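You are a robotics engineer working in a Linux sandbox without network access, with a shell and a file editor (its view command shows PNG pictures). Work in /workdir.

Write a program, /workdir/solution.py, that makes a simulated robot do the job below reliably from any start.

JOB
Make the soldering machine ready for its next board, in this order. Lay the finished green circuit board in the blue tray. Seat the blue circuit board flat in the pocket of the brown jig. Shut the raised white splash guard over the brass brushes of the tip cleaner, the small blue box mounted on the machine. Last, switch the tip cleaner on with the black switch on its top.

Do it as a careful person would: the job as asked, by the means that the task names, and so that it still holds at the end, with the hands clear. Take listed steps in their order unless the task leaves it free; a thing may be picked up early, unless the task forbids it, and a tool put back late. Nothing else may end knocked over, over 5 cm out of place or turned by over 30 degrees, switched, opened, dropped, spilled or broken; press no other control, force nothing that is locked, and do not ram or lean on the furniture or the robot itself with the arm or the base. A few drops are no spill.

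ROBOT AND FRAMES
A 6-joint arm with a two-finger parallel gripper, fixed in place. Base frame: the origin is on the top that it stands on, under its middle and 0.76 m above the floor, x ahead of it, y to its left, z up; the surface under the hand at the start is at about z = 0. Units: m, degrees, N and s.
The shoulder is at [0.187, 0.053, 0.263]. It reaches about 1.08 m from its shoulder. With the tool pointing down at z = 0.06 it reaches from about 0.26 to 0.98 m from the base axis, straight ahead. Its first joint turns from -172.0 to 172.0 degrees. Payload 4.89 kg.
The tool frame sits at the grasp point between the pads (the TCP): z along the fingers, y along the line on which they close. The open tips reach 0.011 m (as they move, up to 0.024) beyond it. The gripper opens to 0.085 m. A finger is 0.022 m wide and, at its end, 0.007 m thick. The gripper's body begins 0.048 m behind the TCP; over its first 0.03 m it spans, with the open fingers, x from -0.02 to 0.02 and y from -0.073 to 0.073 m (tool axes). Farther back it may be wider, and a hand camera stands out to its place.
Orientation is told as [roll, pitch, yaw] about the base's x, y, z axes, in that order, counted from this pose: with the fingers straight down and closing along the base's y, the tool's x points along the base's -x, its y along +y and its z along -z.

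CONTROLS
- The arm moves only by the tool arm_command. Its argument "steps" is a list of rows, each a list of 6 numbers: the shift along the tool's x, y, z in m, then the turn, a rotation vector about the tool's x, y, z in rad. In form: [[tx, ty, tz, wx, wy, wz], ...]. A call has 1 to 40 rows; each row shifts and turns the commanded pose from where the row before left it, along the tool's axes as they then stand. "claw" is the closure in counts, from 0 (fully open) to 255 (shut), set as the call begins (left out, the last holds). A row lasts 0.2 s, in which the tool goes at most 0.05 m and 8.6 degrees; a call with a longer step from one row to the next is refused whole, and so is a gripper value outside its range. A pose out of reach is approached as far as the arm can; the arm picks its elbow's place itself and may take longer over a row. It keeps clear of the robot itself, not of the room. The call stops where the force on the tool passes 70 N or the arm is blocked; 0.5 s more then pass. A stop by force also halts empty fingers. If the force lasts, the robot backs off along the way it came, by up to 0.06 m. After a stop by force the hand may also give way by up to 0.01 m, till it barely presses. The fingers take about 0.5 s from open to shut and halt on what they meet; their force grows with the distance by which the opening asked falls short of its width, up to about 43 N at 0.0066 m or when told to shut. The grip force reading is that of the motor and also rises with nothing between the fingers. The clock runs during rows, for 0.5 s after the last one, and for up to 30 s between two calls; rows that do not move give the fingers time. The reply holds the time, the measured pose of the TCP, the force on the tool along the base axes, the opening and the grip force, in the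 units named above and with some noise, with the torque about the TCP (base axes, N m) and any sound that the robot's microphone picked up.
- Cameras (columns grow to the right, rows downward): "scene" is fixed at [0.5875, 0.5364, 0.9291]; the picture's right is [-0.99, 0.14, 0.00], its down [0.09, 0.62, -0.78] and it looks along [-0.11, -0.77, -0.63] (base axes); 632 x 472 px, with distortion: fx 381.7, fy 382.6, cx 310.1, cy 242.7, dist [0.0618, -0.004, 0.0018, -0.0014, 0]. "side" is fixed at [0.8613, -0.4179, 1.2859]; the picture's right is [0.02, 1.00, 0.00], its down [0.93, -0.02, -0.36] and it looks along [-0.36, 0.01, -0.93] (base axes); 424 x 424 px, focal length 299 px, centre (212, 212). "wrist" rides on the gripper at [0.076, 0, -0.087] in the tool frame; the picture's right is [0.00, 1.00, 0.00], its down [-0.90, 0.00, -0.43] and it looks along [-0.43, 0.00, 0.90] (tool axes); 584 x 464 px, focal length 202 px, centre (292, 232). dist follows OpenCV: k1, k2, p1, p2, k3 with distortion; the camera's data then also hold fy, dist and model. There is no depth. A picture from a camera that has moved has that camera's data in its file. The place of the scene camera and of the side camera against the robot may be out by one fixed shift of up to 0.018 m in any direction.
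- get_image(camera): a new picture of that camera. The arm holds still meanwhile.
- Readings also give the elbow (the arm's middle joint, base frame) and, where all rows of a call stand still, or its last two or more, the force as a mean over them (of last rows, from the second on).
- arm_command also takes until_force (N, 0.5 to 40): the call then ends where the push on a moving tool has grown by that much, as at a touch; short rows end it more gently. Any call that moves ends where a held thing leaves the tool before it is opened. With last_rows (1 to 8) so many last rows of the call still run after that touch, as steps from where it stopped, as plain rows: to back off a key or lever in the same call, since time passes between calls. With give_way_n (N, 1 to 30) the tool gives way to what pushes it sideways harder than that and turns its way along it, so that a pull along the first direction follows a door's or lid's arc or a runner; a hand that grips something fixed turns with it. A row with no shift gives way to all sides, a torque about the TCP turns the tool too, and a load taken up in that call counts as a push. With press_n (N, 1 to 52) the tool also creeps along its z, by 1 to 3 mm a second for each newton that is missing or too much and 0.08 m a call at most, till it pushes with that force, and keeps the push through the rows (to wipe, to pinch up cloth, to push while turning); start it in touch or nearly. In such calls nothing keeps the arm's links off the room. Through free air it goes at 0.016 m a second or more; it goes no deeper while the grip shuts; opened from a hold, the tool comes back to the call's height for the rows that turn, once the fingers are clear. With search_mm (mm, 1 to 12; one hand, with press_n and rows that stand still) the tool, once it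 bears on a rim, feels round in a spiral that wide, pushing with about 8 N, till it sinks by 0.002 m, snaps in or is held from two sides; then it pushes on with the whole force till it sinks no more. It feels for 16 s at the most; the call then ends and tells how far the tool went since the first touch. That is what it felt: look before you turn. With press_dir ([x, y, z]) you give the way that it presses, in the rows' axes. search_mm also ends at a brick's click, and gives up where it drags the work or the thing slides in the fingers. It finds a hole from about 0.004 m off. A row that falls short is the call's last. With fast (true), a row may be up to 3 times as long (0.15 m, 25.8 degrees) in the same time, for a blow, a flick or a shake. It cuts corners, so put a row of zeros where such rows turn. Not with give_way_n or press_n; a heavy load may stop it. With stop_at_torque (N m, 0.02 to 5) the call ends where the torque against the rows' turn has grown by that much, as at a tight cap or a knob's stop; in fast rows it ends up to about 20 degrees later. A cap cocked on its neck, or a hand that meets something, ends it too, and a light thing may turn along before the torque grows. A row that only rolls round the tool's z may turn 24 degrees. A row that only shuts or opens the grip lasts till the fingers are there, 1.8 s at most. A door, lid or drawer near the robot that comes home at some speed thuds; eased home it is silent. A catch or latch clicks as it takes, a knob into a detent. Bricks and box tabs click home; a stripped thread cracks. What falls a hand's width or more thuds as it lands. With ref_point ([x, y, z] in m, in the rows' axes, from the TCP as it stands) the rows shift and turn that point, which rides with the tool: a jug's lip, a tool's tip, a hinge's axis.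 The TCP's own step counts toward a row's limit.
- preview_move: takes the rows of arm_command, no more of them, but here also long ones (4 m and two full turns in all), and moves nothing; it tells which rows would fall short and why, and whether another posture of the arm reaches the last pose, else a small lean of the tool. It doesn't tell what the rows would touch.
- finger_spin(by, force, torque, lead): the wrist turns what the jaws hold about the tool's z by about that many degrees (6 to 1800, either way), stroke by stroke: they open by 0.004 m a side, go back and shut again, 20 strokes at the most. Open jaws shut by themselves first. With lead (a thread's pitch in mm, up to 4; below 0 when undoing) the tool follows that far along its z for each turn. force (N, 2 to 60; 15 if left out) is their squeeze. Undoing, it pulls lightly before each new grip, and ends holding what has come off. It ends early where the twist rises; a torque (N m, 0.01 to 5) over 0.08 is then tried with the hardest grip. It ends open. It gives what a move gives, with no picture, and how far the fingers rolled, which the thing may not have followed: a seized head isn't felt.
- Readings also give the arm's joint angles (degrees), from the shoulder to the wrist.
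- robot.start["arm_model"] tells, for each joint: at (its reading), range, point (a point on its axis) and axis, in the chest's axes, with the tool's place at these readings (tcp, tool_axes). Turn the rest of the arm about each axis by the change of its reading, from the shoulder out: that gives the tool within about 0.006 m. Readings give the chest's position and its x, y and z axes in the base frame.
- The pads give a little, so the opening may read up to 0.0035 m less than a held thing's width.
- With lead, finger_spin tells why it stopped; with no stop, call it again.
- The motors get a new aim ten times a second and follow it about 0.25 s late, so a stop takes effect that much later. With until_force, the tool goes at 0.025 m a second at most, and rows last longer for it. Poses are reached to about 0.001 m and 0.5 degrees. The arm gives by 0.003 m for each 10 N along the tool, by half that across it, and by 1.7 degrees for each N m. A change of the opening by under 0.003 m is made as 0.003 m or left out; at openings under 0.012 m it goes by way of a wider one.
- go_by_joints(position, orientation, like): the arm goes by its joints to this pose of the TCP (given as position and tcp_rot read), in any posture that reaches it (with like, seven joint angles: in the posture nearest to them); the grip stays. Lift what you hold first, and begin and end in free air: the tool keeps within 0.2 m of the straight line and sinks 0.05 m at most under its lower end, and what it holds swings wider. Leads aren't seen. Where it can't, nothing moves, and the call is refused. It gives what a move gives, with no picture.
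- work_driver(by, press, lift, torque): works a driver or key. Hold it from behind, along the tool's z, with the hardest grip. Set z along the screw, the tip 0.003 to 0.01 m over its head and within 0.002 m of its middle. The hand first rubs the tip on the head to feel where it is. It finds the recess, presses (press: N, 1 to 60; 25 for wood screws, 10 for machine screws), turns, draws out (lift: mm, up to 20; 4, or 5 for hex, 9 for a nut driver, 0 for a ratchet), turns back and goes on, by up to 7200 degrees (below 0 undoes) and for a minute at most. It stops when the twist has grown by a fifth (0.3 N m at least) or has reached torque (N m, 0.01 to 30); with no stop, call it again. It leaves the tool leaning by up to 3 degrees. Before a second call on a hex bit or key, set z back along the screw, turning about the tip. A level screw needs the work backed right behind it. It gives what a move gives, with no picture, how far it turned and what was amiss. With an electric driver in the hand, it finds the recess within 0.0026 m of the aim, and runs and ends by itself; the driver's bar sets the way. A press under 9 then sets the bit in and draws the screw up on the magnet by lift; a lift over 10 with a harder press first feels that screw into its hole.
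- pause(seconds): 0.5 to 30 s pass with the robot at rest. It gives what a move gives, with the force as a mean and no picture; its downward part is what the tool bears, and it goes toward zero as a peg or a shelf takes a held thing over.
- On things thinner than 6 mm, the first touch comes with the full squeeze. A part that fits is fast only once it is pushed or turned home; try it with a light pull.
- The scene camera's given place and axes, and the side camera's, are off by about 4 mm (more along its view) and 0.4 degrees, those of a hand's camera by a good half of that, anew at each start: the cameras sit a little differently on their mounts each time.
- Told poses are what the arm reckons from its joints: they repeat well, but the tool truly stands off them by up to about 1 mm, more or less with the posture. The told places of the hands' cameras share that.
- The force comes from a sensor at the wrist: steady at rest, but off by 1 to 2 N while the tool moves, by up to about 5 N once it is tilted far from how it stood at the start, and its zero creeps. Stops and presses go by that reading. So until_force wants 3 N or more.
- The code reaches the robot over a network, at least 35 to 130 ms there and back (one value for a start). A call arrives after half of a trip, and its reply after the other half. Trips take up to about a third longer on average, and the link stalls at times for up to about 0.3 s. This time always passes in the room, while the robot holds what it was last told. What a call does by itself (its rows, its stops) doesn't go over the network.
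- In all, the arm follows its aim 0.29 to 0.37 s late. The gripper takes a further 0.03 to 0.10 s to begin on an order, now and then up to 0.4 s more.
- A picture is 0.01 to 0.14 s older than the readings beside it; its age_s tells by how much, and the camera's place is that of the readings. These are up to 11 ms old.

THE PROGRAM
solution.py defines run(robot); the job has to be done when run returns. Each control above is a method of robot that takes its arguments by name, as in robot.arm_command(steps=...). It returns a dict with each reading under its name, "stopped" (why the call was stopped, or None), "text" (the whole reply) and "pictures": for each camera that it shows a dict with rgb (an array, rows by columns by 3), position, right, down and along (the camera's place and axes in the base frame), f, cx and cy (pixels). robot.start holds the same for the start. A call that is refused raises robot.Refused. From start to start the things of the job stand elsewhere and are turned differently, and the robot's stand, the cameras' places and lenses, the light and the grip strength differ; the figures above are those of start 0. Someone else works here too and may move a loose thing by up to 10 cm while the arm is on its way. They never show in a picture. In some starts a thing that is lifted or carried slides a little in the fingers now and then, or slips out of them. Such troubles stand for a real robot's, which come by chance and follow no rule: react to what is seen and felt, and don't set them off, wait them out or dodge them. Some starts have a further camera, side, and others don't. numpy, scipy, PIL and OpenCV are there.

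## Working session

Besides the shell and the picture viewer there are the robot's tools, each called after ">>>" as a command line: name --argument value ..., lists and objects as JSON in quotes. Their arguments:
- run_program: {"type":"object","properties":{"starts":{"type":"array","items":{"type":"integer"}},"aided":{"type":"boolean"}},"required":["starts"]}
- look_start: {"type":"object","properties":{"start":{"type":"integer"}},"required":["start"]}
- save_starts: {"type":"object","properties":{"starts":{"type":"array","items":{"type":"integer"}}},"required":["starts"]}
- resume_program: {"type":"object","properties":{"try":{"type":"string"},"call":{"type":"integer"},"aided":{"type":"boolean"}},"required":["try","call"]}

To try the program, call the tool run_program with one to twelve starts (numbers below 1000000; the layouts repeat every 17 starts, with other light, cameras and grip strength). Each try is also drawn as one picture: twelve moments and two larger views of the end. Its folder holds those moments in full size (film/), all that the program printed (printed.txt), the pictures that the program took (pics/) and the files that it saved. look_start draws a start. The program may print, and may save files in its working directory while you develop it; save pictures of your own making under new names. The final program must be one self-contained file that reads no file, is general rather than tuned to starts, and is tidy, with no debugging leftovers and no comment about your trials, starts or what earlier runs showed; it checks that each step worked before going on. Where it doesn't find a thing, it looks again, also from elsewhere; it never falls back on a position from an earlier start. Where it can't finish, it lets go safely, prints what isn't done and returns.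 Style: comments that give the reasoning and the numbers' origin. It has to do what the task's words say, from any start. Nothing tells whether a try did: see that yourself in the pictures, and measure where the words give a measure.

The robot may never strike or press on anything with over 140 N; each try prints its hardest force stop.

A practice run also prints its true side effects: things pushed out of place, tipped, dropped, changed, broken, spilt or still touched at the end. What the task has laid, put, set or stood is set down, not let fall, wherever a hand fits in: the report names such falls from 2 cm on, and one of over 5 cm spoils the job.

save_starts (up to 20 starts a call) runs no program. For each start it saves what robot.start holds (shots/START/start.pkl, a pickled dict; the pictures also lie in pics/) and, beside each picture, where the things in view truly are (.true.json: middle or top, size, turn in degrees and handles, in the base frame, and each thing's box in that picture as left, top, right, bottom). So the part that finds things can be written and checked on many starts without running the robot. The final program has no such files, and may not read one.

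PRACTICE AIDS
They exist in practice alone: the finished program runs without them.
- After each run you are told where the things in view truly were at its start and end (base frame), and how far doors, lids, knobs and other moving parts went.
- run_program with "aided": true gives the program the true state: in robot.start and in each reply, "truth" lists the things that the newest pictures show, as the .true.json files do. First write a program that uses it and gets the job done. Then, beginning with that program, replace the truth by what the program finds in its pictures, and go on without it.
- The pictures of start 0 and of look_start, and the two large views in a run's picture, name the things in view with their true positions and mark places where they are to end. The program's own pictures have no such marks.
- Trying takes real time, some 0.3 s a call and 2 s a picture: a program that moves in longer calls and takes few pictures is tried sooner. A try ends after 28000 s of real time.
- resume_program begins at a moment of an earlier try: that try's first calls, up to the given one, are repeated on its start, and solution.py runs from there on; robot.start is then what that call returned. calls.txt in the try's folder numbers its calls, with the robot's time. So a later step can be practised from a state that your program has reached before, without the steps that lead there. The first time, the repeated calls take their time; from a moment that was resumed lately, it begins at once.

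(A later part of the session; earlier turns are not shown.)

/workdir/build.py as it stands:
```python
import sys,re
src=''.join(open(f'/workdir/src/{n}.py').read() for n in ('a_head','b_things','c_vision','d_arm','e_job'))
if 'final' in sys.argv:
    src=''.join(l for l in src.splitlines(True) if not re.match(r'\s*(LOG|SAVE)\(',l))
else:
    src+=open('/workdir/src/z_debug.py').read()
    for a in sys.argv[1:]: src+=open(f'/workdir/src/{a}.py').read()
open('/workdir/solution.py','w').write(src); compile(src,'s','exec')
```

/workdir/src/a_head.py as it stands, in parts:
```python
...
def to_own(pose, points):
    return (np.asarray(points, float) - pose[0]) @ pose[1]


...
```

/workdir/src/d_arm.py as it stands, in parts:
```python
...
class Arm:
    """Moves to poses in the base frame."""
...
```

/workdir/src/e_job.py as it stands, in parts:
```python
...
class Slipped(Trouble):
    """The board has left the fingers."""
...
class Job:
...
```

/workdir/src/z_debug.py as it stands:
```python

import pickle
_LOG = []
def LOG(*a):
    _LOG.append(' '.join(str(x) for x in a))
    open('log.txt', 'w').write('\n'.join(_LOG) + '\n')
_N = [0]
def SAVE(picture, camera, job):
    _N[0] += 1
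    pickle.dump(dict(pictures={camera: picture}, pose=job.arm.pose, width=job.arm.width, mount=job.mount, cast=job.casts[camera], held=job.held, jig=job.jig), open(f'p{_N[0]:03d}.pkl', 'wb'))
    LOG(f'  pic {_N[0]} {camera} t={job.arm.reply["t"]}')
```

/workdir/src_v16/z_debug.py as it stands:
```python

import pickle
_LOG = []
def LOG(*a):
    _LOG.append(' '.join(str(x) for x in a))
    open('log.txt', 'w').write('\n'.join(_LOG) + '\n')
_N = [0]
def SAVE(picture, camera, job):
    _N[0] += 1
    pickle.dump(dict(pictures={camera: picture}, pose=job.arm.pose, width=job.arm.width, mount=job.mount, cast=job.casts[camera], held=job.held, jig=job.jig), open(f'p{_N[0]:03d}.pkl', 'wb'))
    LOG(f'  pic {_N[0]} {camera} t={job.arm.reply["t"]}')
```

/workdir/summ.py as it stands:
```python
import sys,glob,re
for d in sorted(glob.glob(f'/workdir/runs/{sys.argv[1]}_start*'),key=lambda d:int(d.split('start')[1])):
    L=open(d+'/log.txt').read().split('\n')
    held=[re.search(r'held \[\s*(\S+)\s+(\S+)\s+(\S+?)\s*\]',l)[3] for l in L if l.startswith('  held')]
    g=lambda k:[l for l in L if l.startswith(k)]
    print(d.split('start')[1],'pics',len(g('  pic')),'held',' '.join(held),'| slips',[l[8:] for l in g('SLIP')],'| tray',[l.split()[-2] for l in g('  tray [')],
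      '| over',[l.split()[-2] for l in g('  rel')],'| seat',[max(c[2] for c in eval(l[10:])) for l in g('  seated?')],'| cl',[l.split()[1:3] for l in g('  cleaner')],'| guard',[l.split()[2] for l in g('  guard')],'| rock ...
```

>>> run_program --starts '[16,18,14,20,21,22,23,24]' --aided true

```text
start 16: the program ran to its end; ended at 179 s after 118 calls; force stops 0; side effects: none; picture: runs/017_start16/film.png
truly, at the start (base frame, m): circuit board middle [0.382, -0.495, 0.186], turned -85.0 degrees; blue board tray top [0.3, -0.157, 0.003], turned -180.0 degrees; circuit board middle [0.837, -0.023, 0.006], turned -73.0 degrees; jig pocket top [0.465, -0.612, 0.2], turned -180.0 degrees; splash guard middle [0.564, -0.829, 0.295], turned to 90.0 degrees (shut 0.0, open 105.0); tip cleaner switch middle [0.645, -0.812, 0.254], turned to -12.0 degrees (shut -12.0, open 12.0)
truly, at the end (base frame, m): circuit board middle [0.387, -0.158, 0.009], turned -90.0 degrees; blue board tray top [0.3, -0.157, 0.003], turned -180.0 degrees; circuit board middle [0.464, -0.613, 0.206], turned 180.0 degrees; jig pocket top [0.465, -0.612, 0.2], turned 180.0 degrees; splash guard middle [0.564, -0.793, 0.253], turned to -0.0 degrees (shut 0.0, open 105.0); tip cleaner switch middle [0.645, -0.812, 0.254], turned to 11.9 degrees (shut -12.0, open 12.0); left brass roller brush middle [0.598, -0.784, 0.233], turned to 13425.7 degrees (shut 0.0, open 360.0); right brass roller brush middle [0.574, -0.784, 0.233], turned to 13425.7 degrees (shut 0.0, open 360.0); dross tray middle [0.579, -0.784, 0.202], turned -180.0 degrees; soldering iron middle [0.629, -0.574, 0.145], turned 180.0 degrees; board jig middle [0.465, -0.612, 0.196], turned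 180.0 degrees; cleaner signal lead middle [0.736, -0.853, 0.097]; cleaner motor lead middle [0.747, -0.87, 0.102]; station cord middle [0.769, -0.652, 0.086]; soldering station middle [0.812, -0.517, 0.169], turned 180.0 degrees; sliding table middle [0.4, -0.553, 0.169], slid to 0.0 (shut 0.0, open 0.38)
truly, parts that move: splash guard turns from 0 (shut) to 105 (open) degrees: 90 at the start, -0 to 90 on the way, -0 at the end; tip cleaner switch turns from -12 (shut) to 12 (open) degrees: -12 at the start, -12 to 12 on the way, 11.9 at the end; sliding table slides from 0 (shut) to 380 (open) mm: 0 at the start, 0 to 0 on the way, 0 at the end; right brass roller brush turns from 0 (shut) to 360 (open) degrees: 0 at the start, 0 to 13425.7 on the way, 13425.7 at the end; left brass roller brush turns from 0 (shut) to 360 (open) degrees: 0 at the start, 0 to 13425.7 on the way, 13425.7 at the end; red emergency stop slides from 0 (shut) to 6 (open) mm: 0 at the start, 0 to 0 on the way, 0 at the end; green cycle button slides from 0 (shut) to 3 (open) mm: -0 at the start, -0 to -0 on the way, -0 at the end; blue in button slides from 0 (shut) to 3 (open) mm: -0 at the start, -0 to -0 on the way, -0 at the end
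Done: measure the machine.
Done: lay the green board in the blue tray.
Done: seat the blue board in the jig.
Done: shut the splash guard.
Done: switch the tip cleaner on.
Done: take the hand away.

start 18: the program ran to its end; ended at 175 s after 120 calls; force stops 0; side effects: none; picture: runs/017_start18/film.png
truly, at the start (base frame, m): circuit board middle [0.619, -0.023, 0.186], turned -163.0 degrees; blue board tray top [0.334, 0.09, 0.003], turned -135.0 degrees; circuit board middle [0.517, 0.525, 0.006], turned -69.0 degrees; jig pocket top [0.761, -0.104, 0.2], turned -135.0 degrees; splash guard middle [0.985, -0.187, 0.295], turned to 90.0 degrees (shut 0.0, open 105.0); sliding table middle [0.675, -0.108, 0.169], slid to 0.0 (shut 0.0, open 0.38); board jig middle [0.761, -0.104, 0.196], turned -135.0 degrees
truly, at the end (base frame, m): circuit board middle [0.397, 0.152, 0.009], turned -45.0 degrees; blue board tray top [0.334, 0.09, 0.003], turned -135.0 degrees; circuit board middle [0.762, -0.104, 0.206], turned -134.0 degrees; jig pocket top [0.761, -0.104, 0.2], turned -135.0 degrees; splash guard middle [0.959, -0.162, 0.253], turned to -0.0 degrees (shut 0.0, open 105.0); tip cleaner switch middle [1.03, -0.118, 0.254], turned to 12.0 degrees (shut -12.0, open 12.0); left brass roller brush middle [0.977, -0.132, 0.233], turned to 11993.3 degrees (shut 0.0, open 360.0); right brass roller brush middle [0.96, -0.149, 0.233], turned to 11993.3 degrees (shut 0.0, open 360.0); dross tray middle [0.963, -0.145, 0.202], turned -135.0 degrees; soldering iron middle [0.851, 0.039, 0.145], turned -135.0 degrees; board jig middle [0.761, -0.104, 0.196], turned -135.0 degrees; cleaner signal lead middle [1.123, -0.083, 0.097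]; cleaner motor lead middle [1.143, -0.087, 0.102]; station cord middle [1.004, 0.083, 0.086]; soldering station middle [0.94, 0.209, 0.169], turned -135.0 degrees; sliding table middle [0.675, -0.108, 0.169], slid to 0.0 (shut 0.0, open 0.38)
truly, parts that move: splash guard turns from 0 (shut) to 105 (open) degrees: 90 at the start, -0 to 90 on the way, -0 at the end; sliding table slides from 0 (shut) to 380 (open) mm: 0 at the start, 0 to 0 on the way, 0 at the end; right brass roller brush turns from 0 (shut) to 360 (open) degrees: 0 at the start, 0 to 11993.3 on the way, 11993.3 at the end; left brass roller brush turns from 0 (shut) to 360 (open) degrees: 0 at the start, 0 to 11993.3 on the way, 11993.3 at the end; soldering station switch turns from -12 (shut) to 12 (open) degrees: -12 at the start, -12 to -12 on the way, -12 at the end; tip cleaner switch turns from -12 (shut) to 12 (open) degrees: -12 at the start, -12 to 12 on the way, 12 at the end; red emergency stop slides from 0 (shut) to 6 (open) mm: 0 at the start, 0 to 0 on the way, 0 at the end; green cycle button slides from 0 (shut) to 3 (open) mm: -0 at the start, -0 to -0 on the way, -0 at the end
Done: measure the machine.
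Done: lay the green board in the blue tray.
Done: seat the blue board in the jig.
Done: shut the splash guard.
Done: switch the tip cleaner on.
Done: take the hand away.

start 14: the program ran to its end; ended at 192 s after 118 calls; force stops 0; side effects: none; picture: runs/017_start14/film.png
truly, at the start (base frame, m): circuit board middle [0.61, -0.141, 0.186], turned -171.0 degrees; blue board tray top [0.401, 0.069, 0.003], turned -135.0 degrees; circuit board middle [0.61, 0.602, 0.006], turned 177.0 degrees; jig pocket top [0.761, -0.104, 0.2], turned -135.0 degrees; splash guard middle [0.985, -0.187, 0.295], turned to 90.0 degrees (shut 0.0, open 105.0); tip cleaner switch middle [1.031, -0.118, 0.254], turned to -12.0 degrees (shut -12.0, open 12.0)
truly, at the end (base frame, m): circuit board middle [0.401, 0.068, 0.009], turned 135.0 degrees; blue board tray top [0.401, 0.069, 0.003], turned -135.0 degrees; circuit board middle [0.762, -0.105, 0.206], turned 45.0 degrees; jig pocket top [0.761, -0.104, 0.2], turned -135.0 degrees; splash guard middle [0.959, -0.162, 0.253], turned to -0.0 degrees (shut 0.0, open 105.0); tip cleaner switch middle [1.03, -0.118, 0.254], turned to 12.0 degrees (shut -12.0, open 12.0); left brass roller brush middle [0.977, -0.132, 0.233], turned to 14119.5 degrees (shut 0.0, open 360.0); right brass roller brush middle [0.96, -0.149, 0.233], turned to 14119.5 degrees (shut 0.0, open 360.0); dross tray middle [0.963, -0.145, 0.202], turned -135.0 degrees; soldering iron middle [0.851, 0.039, 0.145], turned -135.0 degrees; board jig middle [0.761, -0.104, 0.196], turned -135.0 degrees; cleaner signal lead middle [1.123, -0.083, 0.097]; cleaner motor lead middle [1.143, -0.087, 0.102]; station cord middle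 [1.004, 0.083, 0.086]; soldering station middle [0.94, 0.209, 0.169], turned -135.0 degrees; sliding table middle [0.675, -0.108, 0.169], slid to 0.0 (shut 0.0, open 0.38)
truly, parts that move: splash guard turns from 0 (shut) to 105 (open) degrees: 90 at the start, -0 to 90 on the way, -0 at the end; tip cleaner switch turns from -12 (shut) to 12 (open) degrees: -12 at the start, -12 to 12 on the way, 12 at the end; sliding table slides from 0 (shut) to 380 (open) mm: 0 at the start, 0 to 0 on the way, 0 at the end; right brass roller brush turns from 0 (shut) to 360 (open) degrees: 0 at the start, 0 to 14119.5 on the way, 14119.5 at the end; left brass roller brush turns from 0 (shut) to 360 (open) degrees: 0 at the start, 0 to 14119.5 on the way, 14119.5 at the end; soldering station switch turns from -12 (shut) to 12 (open) degrees: -12 at the start, -12 to -12 on the way, -12 at the end; red emergency stop slides from 0 (shut) to 6 (open) mm: 0 at the start, 0 to 0 on the way, 0 at the end; green cycle button slides from 0 (shut) to 3 (open) mm: -0 at the start, -0 to -0 on the way, -0 at the end
Done: measure the machine.
Done: lay the green board in the blue tray.
Done: seat the blue board in the jig.
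Done: shut the splash guard.
Done: switch the tip cleaner on.
Done: take the hand away.

start 20: the program ran to its end; ended at 172 s after 118 calls; force stops 0; side effects: none; picture: runs/017_start20/film.png
truly, at the start (base frame, m): circuit board middle [0.616, -0.06, 0.186], turned 108.0 degrees; blue board tray top [0.4, 0.067, 0.003], turned -135.0 degrees; circuit board middle [0.347, 0.335, 0.006], turned 30.0 degrees; jig pocket top [0.761, -0.104, 0.2], turned -135.0 degrees; splash guard middle [0.985, -0.187, 0.295], turned to 90.0 degrees (shut 0.0, open 105.0); tip cleaner switch middle [1.031, -0.118, 0.254], turned to -12.0 degrees (shut -12.0, open 12.0)
truly, at the end (base frame, m): circuit board middle [0.399, 0.068, 0.009], turned 135.0 degrees; blue board tray top [0.4, 0.067, 0.003], turned -135.0 degrees; circuit board middle [0.761, -0.105, 0.206], turned -134.0 degrees; jig pocket top [0.761, -0.104, 0.2], turned -135.0 degrees; splash guard middle [0.959, -0.162, 0.253], turned to -0.0 degrees (shut 0.0, open 105.0); tip cleaner switch middle [1.03, -0.118, 0.254], turned to 11.9 degrees (shut -12.0, open 12.0); left brass roller brush middle [0.977, -0.132, 0.233], turned to 12597.6 degrees (shut 0.0, open 360.0); right brass roller brush middle [0.96, -0.149, 0.233], turned to 12597.6 degrees (shut 0.0, open 360.0); dross tray middle [0.963, -0.145, 0.202], turned -135.0 degrees; soldering iron middle [0.851, 0.039, 0.145], turned -135.0 degrees; board jig middle [0.761, -0.104, 0.196], turned -135.0 degrees; cleaner signal lead middle [1.123, -0.083, 0.097]; cleaner motor lead middle [1.143, -0.087, 0.102]; station cord middle [1.004, 0.083, 0.086]; soldering station middle [0.94, 0.209, 0.169], turned -135.0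 degrees; sliding table middle [0.675, -0.108, 0.169], slid to 0.0 (shut 0.0, open 0.38)
truly, parts that move: splash guard turns from 0 (shut) to 105 (open) degrees: 90 at the start, -0 to 90 on the way, -0 at the end; tip cleaner switch turns from -12 (shut) to 12 (open) degrees: -12 at the start, -12 to 11.9 on the way, 11.9 at the end; sliding table slides from 0 (shut) to 380 (open) mm: 0 at the start, 0 to 0 on the way, 0 at the end; right brass roller brush turns from 0 (shut) to 360 (open) degrees: 0 at the start, 0 to 12597.6 on the way, 12597.6 at the end; left brass roller brush turns from 0 (shut) to 360 (open) degrees: 0 at the start, 0 to 12597.6 on the way, 12597.6 at the end; soldering station switch turns from -12 (shut) to 12 (open) degrees: -12 at the start, -12 to -12 on the way, -12 at the end; blue in button slides from 0 (shut) to 3 (open) mm: -0 at the start, -0 to -0 on the way, -0 at the end; green cycle button slides from 0 (shut) to 3 (open) mm: -0 at the start, -0 to -0 on the way, -0 at the end
Done: measure the machine.
Done: lay the green board in the blue tray.
Done: seat the blue board in the jig.
Done: shut the splash guard.
Done: switch the tip cleaner on.
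Done: take the hand away.

start 21: the program ran to its end; ended at 184 s after 120 calls; force stops 0; side effects: none; picture: runs/017_start21/film.png
truly, at the start (base frame, m): circuit board middle [0.425, -0.461, 0.186], turned -152.0 degrees; blue board tray top [0.243, -0.235, 0.003], turned -180.0 degrees; circuit board middle [0.672, 0.04, 0.006], turned -122.0 degrees; jig pocket top [0.465, -0.612, 0.2], turned -180.0 degrees; splash guard middle [0.564, -0.829, 0.295], turned to 90.0 degrees (shut 0.0, open 105.0); tip cleaner switch middle [0.645, -0.812, 0.254], turned to -12.0 degrees (shut -12.0, open 12.0)
truly, at the end (base frame, m): circuit board middle [0.33, -0.235, 0.009], turned -90.0 degrees; blue board tray top [0.243, -0.235, 0.003], turned 180.0 degrees; circuit board middle [0.464, -0.612, 0.206], turned 180.0 degrees; jig pocket top [0.464, -0.612, 0.2], turned -180.0 degrees; splash guard middle [0.564, -0.793, 0.253], turned to -0.0 degrees (shut 0.0, open 105.0); tip cleaner switch middle [0.645, -0.812, 0.254], turned to 12.0 degrees (shut -12.0, open 12.0); left brass roller brush middle [0.598, -0.784, 0.233], turned to 13850.9 degrees (shut 0.0, open 360.0); right brass roller brush middle [0.574, -0.784, 0.233], turned to 13850.9 degrees (shut 0.0, open 360.0); dross tray middle [0.579, -0.784, 0.202], turned -180.0 degrees; soldering iron middle [0.629, -0.574, 0.145], turned 180.0 degrees; board jig middle [0.464, -0.612, 0.196], turned -180.0 degrees; cleaner signal lead middle [0.736, -0.853, 0.097]; cleaner motor lead middle [0.747, -0.87, 0.102]; station cord middle [0.769, -0.652, 0.086]; soldering station middle [0.812, -0.517, 0.169], turned 180.0 degrees; sliding table middle [0.4, -0.553, 0.169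], slid to 0.0 (shut 0.0, open 0.38)
truly, parts that move: splash guard turns from 0 (shut) to 105 (open) degrees: 90 at the start, -0 to 90 on the way, -0 at the end; tip cleaner switch turns from -12 (shut) to 12 (open) degrees: -12 at the start, -12 to 12 on the way, 12 at the end; sliding table slides from 0 (shut) to 380 (open) mm: 0 at the start, 0 to 0 on the way, 0 at the end; right brass roller brush turns from 0 (shut) to 360 (open) degrees: 0 at the start, 0 to 13850.9 on the way, 13850.9 at the end; left brass roller brush turns from 0 (shut) to 360 (open) degrees: 0 at the start, 0 to 13850.9 on the way, 13850.9 at the end; red emergency stop slides from 0 (shut) to 6 (open) mm: 0 at the start, 0 to 0 on the way, 0 at the end; green cycle button slides from 0 (shut) to 3 (open) mm: -0 at the start, -0 to -0 on the way, -0 at the end; table power switch turns from -12 (shut) to 12 (open) degrees: 12 at the start, 12 to 12 on the way, 12 at the end
Done: measure the machine.
Done: lay the green board in the blue tray.
Done: seat the blue board in the jig.
Done: shut the splash guard.
Done: switch the tip cleaner on.
Done: take the hand away.

start 22: the program ran to its end; ended at 200 s after 136 calls; force stops 0; side effects: none; picture: runs/017_start22/film.png
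truly, at the start (base frame, m): circuit board middle [0.335, -0.442, 0.186], turned -91.0 degrees; blue board tray top [0.3, -0.18, 0.003], turned 180.0 degrees; circuit board middle [0.581, 0.027, 0.006], turned 96.0 degrees; jig pocket top [0.464, -0.612, 0.2], turned 180.0 degrees; splash guard middle [0.564, -0.83, 0.295], turned to 90.0 degrees (shut 0.0, open 105.0); tip cleaner switch middle [0.645, -0.812, 0.254], turned to -12.0 degrees (shut -12.0, open 12.0)
truly, at the end (base frame, m): circuit board middle [0.388, -0.18, 0.009], turned -90.0 degrees; blue board tray top [0.3, -0.18, 0.003], turned 180.0 degrees; circuit board middle [0.464, -0.613, 0.206], turned 0.0 degrees; jig pocket top [0.464, -0.612, 0.2], turned 180.0 degrees; splash guard middle [0.564, -0.793, 0.253], turned to -0.0 degrees (shut 0.0, open 105.0); tip cleaner switch middle [0.644, -0.812, 0.254], turned to 12.0 degrees (shut -12.0, open 12.0); left brass roller brush middle [0.597, -0.784, 0.233], turned to 12843.8 degrees (shut 0.0, open 360.0); right brass roller brush middle [0.573, -0.784, 0.233], turned to 12843.8 degrees (shut 0.0, open 360.0); dross tray middle [0.578, -0.784, 0.202], turned 180.0 degrees; soldering iron middle [0.629, -0.574, 0.145], turned 180.0 degrees; board jig middle [0.464, -0.612, 0.196], turned 180.0 degrees; cleaner signal lead middle [0.735, -0.853, 0.097]; cleaner motor lead middle [0.746, -0.871, 0.102]; station cord middle [0.769, -0.652, 0.086]; soldering station middle [0.812, -0.517, 0.169], turned 180.0 degrees; sliding table middle [0.4, -0.554, 0.169], slid to 0.0 (shut 0.0, open 0.38)
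truly, parts that move: splash guard turns from 0 (shut) to 105 (open) degrees: 90 at the start, -0 to 90 on the way, -0 at the end; tip cleaner switch turns from -12 (shut) to 12 (open) degrees: -12 at the start, -12 to 12 on the way, 12 at the end; sliding table slides from 0 (shut) to 380 (open) mm: 0 at the start, 0 to 0 on the way, 0 at the end; right brass roller brush turns from 0 (shut) to 360 (open) degrees: 0 at the start, 0 to 12843.8 on the way, 12843.8 at the end; left brass roller brush turns from 0 (shut) to 360 (open) degrees: 0 at the start, 0 to 12843.8 on the way, 12843.8 at the end; red emergency stop slides from 0 (shut) to 6 (open) mm: 0 at the start, 0 to 0 on the way, 0 at the end; green cycle button slides from 0 (shut) to 3 (open) mm: -0 at the start, -0 to -0 on the way, -0 at the end; blue in button slides from 0 (shut) to 3 (open) mm: -0 at the start, -0 to -0 on the way, -0 at the end
Done: measure the machine.
Done: lay the green board in the blue tray.
Done: seat the blue board in the jig.
Done: shut the splash guard.
Done: switch the tip cleaner on.
Done: take the hand away.

start 23: the program ran to its end; ended at 209 s after 131 calls; force stops 0; side effects: none; picture: runs/017_start23/film.png
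truly, at the start (base frame, m): circuit board middle [0.777, -0.039, 0.186], turned -117.0 degrees; blue board tray top [0.548, -0.301, 0.003], turned -45.0 degrees; circuit board middle [0.28, -0.317, 0.006], turned -168.0 degrees; jig pocket top [0.741, 0.125, 0.2], turned -45.0 degrees; splash guard middle [0.824, 0.349, 0.295], turned to 90.0 degrees (shut 0.0, open 105.0); tip cleaner switch middle [0.754, 0.394, 0.254], turned to -12.0 degrees (shut -12.0, open 12.0)
truly, at the end (base frame, m): circuit board middle [0.549, -0.302, 0.009], turned -135.0 degrees; blue board tray top [0.548, -0.301, 0.003], turned -45.0 degrees; circuit board middle [0.741, 0.125, 0.206], turned -45.0 degrees; jig pocket top [0.741, 0.125, 0.2], turned -45.0 degrees; splash guard middle [0.798, 0.323, 0.253], turned to -0.0 degrees (shut 0.0, open 105.0); tip cleaner switch middle [0.755, 0.394, 0.254], turned to 11.9 degrees (shut -12.0, open 12.0); left brass roller brush middle [0.768, 0.34, 0.233], turned to 13201.9 degrees (shut 0.0, open 360.0); right brass roller brush middle [0.785, 0.323, 0.233], turned to 13201.9 degrees (shut 0.0, open 360.0); dross tray middle [0.782, 0.327, 0.202], turned -45.0 degrees; soldering iron middle [0.598, 0.214, 0.145], turned -45.0 degrees; board jig middle [0.741, 0.125, 0.196], turned -45.0 degrees; cleaner signal lead middle [0.719, 0.487, 0.097]; cleaner motor lead middle [0.724, 0.507, 0.102]; station cord middle [0.553, 0.368, 0.086]; soldering station middle [0.427, 0.303, 0.169], turned -45.0 degrees; sliding table middle [0.745, 0.038, 0.169], slid to 0.0 (shut 0.0, open 0.38)
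truly, parts that move: splash guard turns from 0 (shut) to 105 (open) degrees: 90 at the start, -0 to 90 on the way, -0 at the end; tip cleaner switch turns from -12 (shut) to 12 (open) degrees: -12 at the start, -12 to 11.9 on the way, 11.9 at the end; sliding table slides from 0 (shut) to 380 (open) mm: 0 at the start, 0 to 0 on the way, 0 at the end; right brass roller brush turns from 0 (shut) to 360 (open) degrees: 0 at the start, 0 to 13201.9 on the way, 13201.9 at the end; left brass roller brush turns from 0 (shut) to 360 (open) degrees: 0 at the start, 0 to 13201.9 on the way, 13201.9 at the end; blue in button slides from 0 (shut) to 3 (open) mm: -0 at the start, -0 to -0 on the way, -0 at the end; table power switch turns from -12 (shut) to 12 (open) degrees: 12 at the start, 12 to 12 on the way, 12 at the end; red emergency stop slides from 0 (shut) to 6 (open) mm: 0 at the start, 0 to 0 on the way, 0 at the end
Done: measure the machine.
Done: lay the green board in the blue tray.
Done: seat the blue board in the jig.
Done: shut the splash guard.
Done: switch the tip cleaner on.
Done: take the hand away.

start 24: the program ran to its end; ended at 175 s after 113 calls; force stops 0; side effects: none; picture: runs/017_start24/film.png
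truly, at the start (base frame, m): circuit board middle [0.415, -0.462, 0.186], turned 36.0 degrees; blue board tray top [0.3, -0.144, 0.003], turned 180.0 degrees; circuit board middle [0.784, 0.006, 0.006], turned -46.0 degrees; jig pocket top [0.464, -0.612, 0.2], turned 180.0 degrees; splash guard middle [0.564, -0.83, 0.295], turned to 90.0 degrees (shut 0.0, open 105.0)
truly, at the end (base frame, m): circuit board middle [0.388, -0.144, 0.009], turned 90.0 degrees; blue board tray top [0.3, -0.144, 0.003], turned 180.0 degrees; circuit board middle [0.464, -0.613, 0.206], turned 179.0 degrees; jig pocket top [0.464, -0.612, 0.2], turned 180.0 degrees; splash guard middle [0.564, -0.793, 0.253], turned to -0.0 degrees (shut 0.0, open 105.0); tip cleaner switch middle [0.644, -0.812, 0.254], turned to 12.0 degrees (shut -12.0, open 12.0); left brass roller brush middle [0.597, -0.784, 0.233], turned to 12239.5 degrees (shut 0.0, open 360.0); right brass roller brush middle [0.573, -0.784, 0.233], turned to 12239.5 degrees (shut 0.0, open 360.0); dross tray middle [0.578, -0.784, 0.202], turned 180.0 degrees; soldering iron middle [0.629, -0.574, 0.145], turned 180.0 degrees; board jig middle [0.464, -0.612, 0.196], turned 180.0 degrees; cleaner signal lead middle [0.735, -0.853, 0.097]; cleaner motor lead middle [0.746, -0.871, 0.102]; soldering station middle [0.812, -0.517, 0.169], turned 180.0 degrees; sliding table middle [0.4, -0.554, 0.169], slid to 0.0 (shut 0.0, open 0.38); iron cable middle [0.841, -0.772, 0.049]
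truly, parts that move: splash guard turns from 0 (shut) to 105 (open) degrees: 90 at the start, -0 to 90 on the way, -0 at the end; sliding table slides from 0 (shut) to 380 (open) mm: 0 at the start, 0 to 0 on the way, 0 at the end; right brass roller brush turns from 0 (shut) to 360 (open) degrees: 0 at the start, 0 to 12239.5 on the way, 12239.5 at the end; left brass roller brush turns from 0 (shut) to 360 (open) degrees: 0 at the start, 0 to 12239.5 on the way, 12239.5 at the end; soldering station switch turns from -12 (shut) to 12 (open) degrees: -12 at the start, -12 to -12 on the way, -12 at the end; blue in button slides from 0 (shut) to 3 (open) mm: -0 at the start, -0 to -0 on the way, -0 at the end; green cycle button slides from 0 (shut) to 3 (open) mm: -0 at the start, -0 to -0 on the way, -0 at the end; yellow reset button slides from 0 (shut) to 3 (open) mm: -0 at the start, -0 to -0 on the way, -0 at the end
Done: measure the machine.
Done: lay the green board in the blue tray.
Done: seat the blue board in the jig.
Done: shut the splash guard.
Done: switch the tip cleaner on.
Done: take the hand away.
```

```bash
cd /workdir && python summ.py 017 | cut -c1-330; grep -v '   move' runs/017_start23/log.txt | sed -n '/spot green/,/seated/p' | cut -c1-150 | head -70
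```

```text
14 pics 35 held 4.8 9.3 5.8 5.6 | slips [] | tray ['1.0'] | over ['1.61', '-0.25', '-0.78'] | seat [-1.2] | cl [['0.92', '0.83']] | guard ['0.0014'] | rock ['0.92 [-1.6 -1.2 -0. ]', '0.92 [-3.8 -1.4 -0. ]']
16 pics 35 held 12.7 11.9 11.9 12.1 | slips [] | tray ['1.0'] | over ['0.11', '0.3', '-0.64'] | seat [-1.0] | cl [['0.9', '0.81']] | guard ['0.0032'] | rock ['0.89 [-1.  -1.6 -0. ]', '0.9 [-3.2 -1.4 -0. ]']
18 pics 36 held 5.5 8.7 8.8 | slips [] | tray ['1.0'] | over ['1.19', '-0.77'] | seat [-0.7] | cl [['0.92', '0.87']] | guard ['0.0029'] | rock ['0.93 [-0.4 -1.2 -0. ]', '0.92 [-2.6 -1.4 -0. ]']
20 pics 35 held 9.5 6. 6.1 6.1 | slips [] | tray ['1.0'] | over ['4.14', '-0.53', '-0.79'] | seat [-0.9] | cl [['0.91', '0.96']] | guard ['0.0031'] | rock ['0.95 [-0.6 -1.  -0. ]', '0.94 [-2.8 -1.2 -0. ]']
21 pics 36 held 6. 6.2 6.1 | slips [] | tray ['1.0'] | over ['1.73', '-0.86'] | seat [-0.7] | cl [['0.89', '0.8']] | guard ['0.0035'] | rock ['0.95 [-0.2 -1.4 -0. ]', '0.93 [-2.6 -1.6 -0. ]']
22 pics 38 held 6.3 9.7 10.1 9.6 | slips ['[ 0.092  0.499 -0.162]'] | tray ['1.0'] | over ['-0.1', '-0.31', '-0.88'] | seat [-0.9] | cl [['0.9', '0.74']] | guard ['0.0034'] | rock ['0.94 [-0.4 -1.4 -0. ]', '0.93 [-2.6 -1.4 -0. ]']
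23 pics 37 held 7.1 12.2 12.3 | slips ['[ 0.023  0.512 -0.162]'] | tray ['0.97'] | over ['0.63', '-0.66'] | seat [-0.6] | cl [['0.89', '0.9']] | guard ['0.0034'] | rock ['0.96 [-1.  -0.6 -0. ]', '0.94 [-3.2 -0.6 -0. ]']
24 pics 34 held 6.7 8. 7.9 | slips [] | tray ['1.0'] | over ['1.58', '-0.83'] | seat [-0.6] | cl [['0.86', '0.76']] | guard ['0.0047'] | rock ['0.95 [-0.4 -0.6 -0. ]', '0.93 [-2.8 -0.4 -0. ]']
  spot green board 0.8 [ 0.78  -0.037  0.19 ]
    fit [ 0.78   -0.0369  0.1864] 63.2 0.78
   grip 8 0.0851 0.1 []
  pic 17 wrist t=49.3
  board 0 0.81 0.88 [ 0.7799 -0.0375  0.1882] None
  board 12 0.8 0.88 [ 0.7799 -0.0375  0.1882] None
  board 12 0.79 0.88 [ 0.7799 -0.0375  0.1882] None
  board 12 0.78 0.88 [ 0.7799 -0.0375  0.1882] None
  board 12 0.78 0.73 [ 0.7839 -0.0386  0.19  ] None
  board 24 0.76 0.88 [ 0.7799 -0.0375  0.1882] None
  board 24 0.76 0.88 [ 0.7799 -0.0375  0.1882] None
  board 24 0.75 0.88 [ 0.7799 -0.0375  0.1882] None
  board 24 0.75 0.88 [ 0.7799 -0.0375  0.1882] None
  board 36 0.76 0.64 [ 0.7811 -0.0385  0.174 ] None
  board 36 0.75 0.55 [ 0.787  -0.0382  0.1793] None
  board 36 0.74 0.88 [ 0.7799 -0.0375  0.1882] None
  board 36 0.74 0.57 [ 0.777  -0.0344  0.1775] None
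  board 48 0.73 0.59 [ 0.7809 -0.0385  0.1739] None
  board 48 0.72 0.61 [ 0.7772 -0.0345  0.1775] None
  board 48 0.69 0.68 [ 0.7799 -0.0323  0.1914] None
  board 48 0.69 0.66 [ 0.7838 -0.0292  0.1885] None
  pic 18 wrist t=55.9
  board 0 0.79 0.89 [ 0.78   -0.0375  0.1892] (array([ 0.7796, -0.0373,  0.1904]), array([ 0.19, -0.33, 62.91]))
   grip 75 0.0716 31.0 []
  pic 19 wrist t=66.9
  board 0 0.75 0.77 [ 0.5538 -0.2964  0.0712] (array([ 0.5536, -0.2961,  0.0722]), array([ 2.000e-02, -7.000e-02,  4.515e+01]))
  held [1.2 2.4 7.1] [ -1.4  -0.7 -90. ]
  tray [ 0.5519 -0.3005  0.012 ] 135.05 0.97 0.0
  tray touch True -0.0002
   grip 20 0.0785 0.0 []
  pic 20 wrist t=78.4
  board 0 0.83 0.87 [ 0.5521 -0.3017  0.0106] (array([ 0.5515, -0.3011,  0.0137]), array([ 0.12,  0.19, 45.19]))
  pic 21 wrist t=84.5
  spot blue tray 0.63 [ 0.552 -0.301  0.012]
    fit [ 0.5511 -0.2991  0.0173] 135.0 0.7
  pic 22 scene t=84.5
  pic 23 wrist t=85.8
  pic 24 side t=85.8
  pic 25 wrist t=90.8
  spot blue board 0.88 [ 0.284 -0.316  0.01 ]
    fit [ 0.2831 -0.3154  0.0092] 11.6 0.86
   grip 8 0.0825 0.1 []
  pic 26 wrist t=97.9
  board 0 0.88 0.81 [ 0.283  -0.3156  0.0103] (array([ 0.2825, -0.3155,  0.0109]), array([ 0.15, -0.2 , 11.61]))
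  pic 27 wrist t=102.9
  board 0 0.88 0.87 [ 0.2829 -0.3161  0.0095] (array([ 0.2827, -0.3159,  0.0101]), array([ 0.22,  0.37, 11.49]))
   grip 75 0.0719 30.8 []
SLIPPED [ 0.023  0.512 -0.162]
   grip 0 0.0851 0.2 []
  pic 28 wrist t=121.8
  spot blue board 0.85 [ 0.344 -0.253  0.01 ]
    fit [ 0.3446 -0.2537  0.0127] 57.3 0.9
   grip 8 0.0825 0.1 []
  pic 29 wrist t=129.5
  board 0 0.83 0.89 [ 0.3442 -0.2542  0.0102] (array([ 0.3444, -0.2535,  0.0108]), array([ 0.15,  0.26, 57.17]))
  pic 30 wrist t=134.5
  board 0 0.83 0.84 [ 0.345  -0.2546  0.0083] (array([ 0.3445, -0.2538,  0.0102]), array([ 0.07,  0.21, 57.14]))
   grip 75 0.0716 30.4 []
  pic 31 wrist t=148.7
  board 0 0.79 0.63 [0.7426 0.1279 0.2335] (array([0.7422, 0.1276, 0.2345]), array([ -1.23,  -0.3 , 135.11]))
  held [-0.7 -1.  12.2] [ -0.2  -0.1 -89.9]
  jig [0.7434 0.1264 0.2117] 134.85 0.97
  rel [1.640e+00 1.000e-02 2.283e+01] 0.26 overhang 0.63 False
  pic 32 wrist t=154.3
  board 0 0.84 0.96 [0.7429 0.1263 0.2158] (array([0.743 , 0.1269, 0.2161]), array([ -1.25,  -0.33, 135.12]))
  held [-0.9 -1.  12.3] [ -0.2   0.  -89.9]
  jig [0.7434 0.1266 0.2115] 135.01 0.96
  rel [0.46 0.06 4.6 ] 0.1 overhang -0.66 True
   grip 20 0.0789 0.0 []
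  pic 33 wrist t=161.1
```

```bash
cd /workdir && cat > src/x2.py <<'EOF'

# test patch: lets go of the boards on their way
_follow = Arm.follow
_init = Job.__init__
_T = dict(job=None, left={'g': 2, 'b': 3}, rng=None, board='g')
def _i(self, robot):
    _init(self, robot); _T['job'] = self
    _T['rng'] = np.random.default_rng(int(robot.start['pictures']['scene']['rgb'].sum()) % 100000)
Job.__init__ = _i
_b = Job.blue_to_jig
def _bj(self):
    _T['board'] = 'b'; _b(self)
Job.blue_to_jig = _bj
def _f(self, poses, step=0.045, **o):
    job, rng = _T['job'], _T['rng']
    if job is not None and job.held is not None and _T['left'][_T['board']] > 0 and not o:
        dense, p = [], self.aim
        for q in poses:
            n = int(np.linalg.norm(q[0] - p[0]) / 0.04) + 1
            dense += [(p[0] + (q[0] - p[0]) * (i + 1) / n, q[1]) for i in range(n)]
            p = q
        own = to_own(job.jig, [d[0] for d in dense])
        ok = [i for i in range(1, len(dense) - 1) if 0.10 < own[i][1] < 0.33 and np.linalg.norm(own[i] - own[i - 1]) > 0.01
              or own[i][2] < -0.15 and 0.12 < own[i][0] < 0.40 and own[i][1] < 0.52]
        if ok:
            i = rng.choice(ok)
            _follow(self, dense[:i])
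            _follow(self, dense[i:i + 2], claw=20)
            LOG('DROP', _T['board'], np.round(own[i], 3))
            _T['left'][_T['board']] -= 1
            job.held = None
            raise Slipped('test')
    return _follow(self, poses, step, **o)
Arm.follow = _f
Job.shut_guard = Job.switch_on = lambda self: None
EOF
python build.py x2
```

```text
(no output)
```

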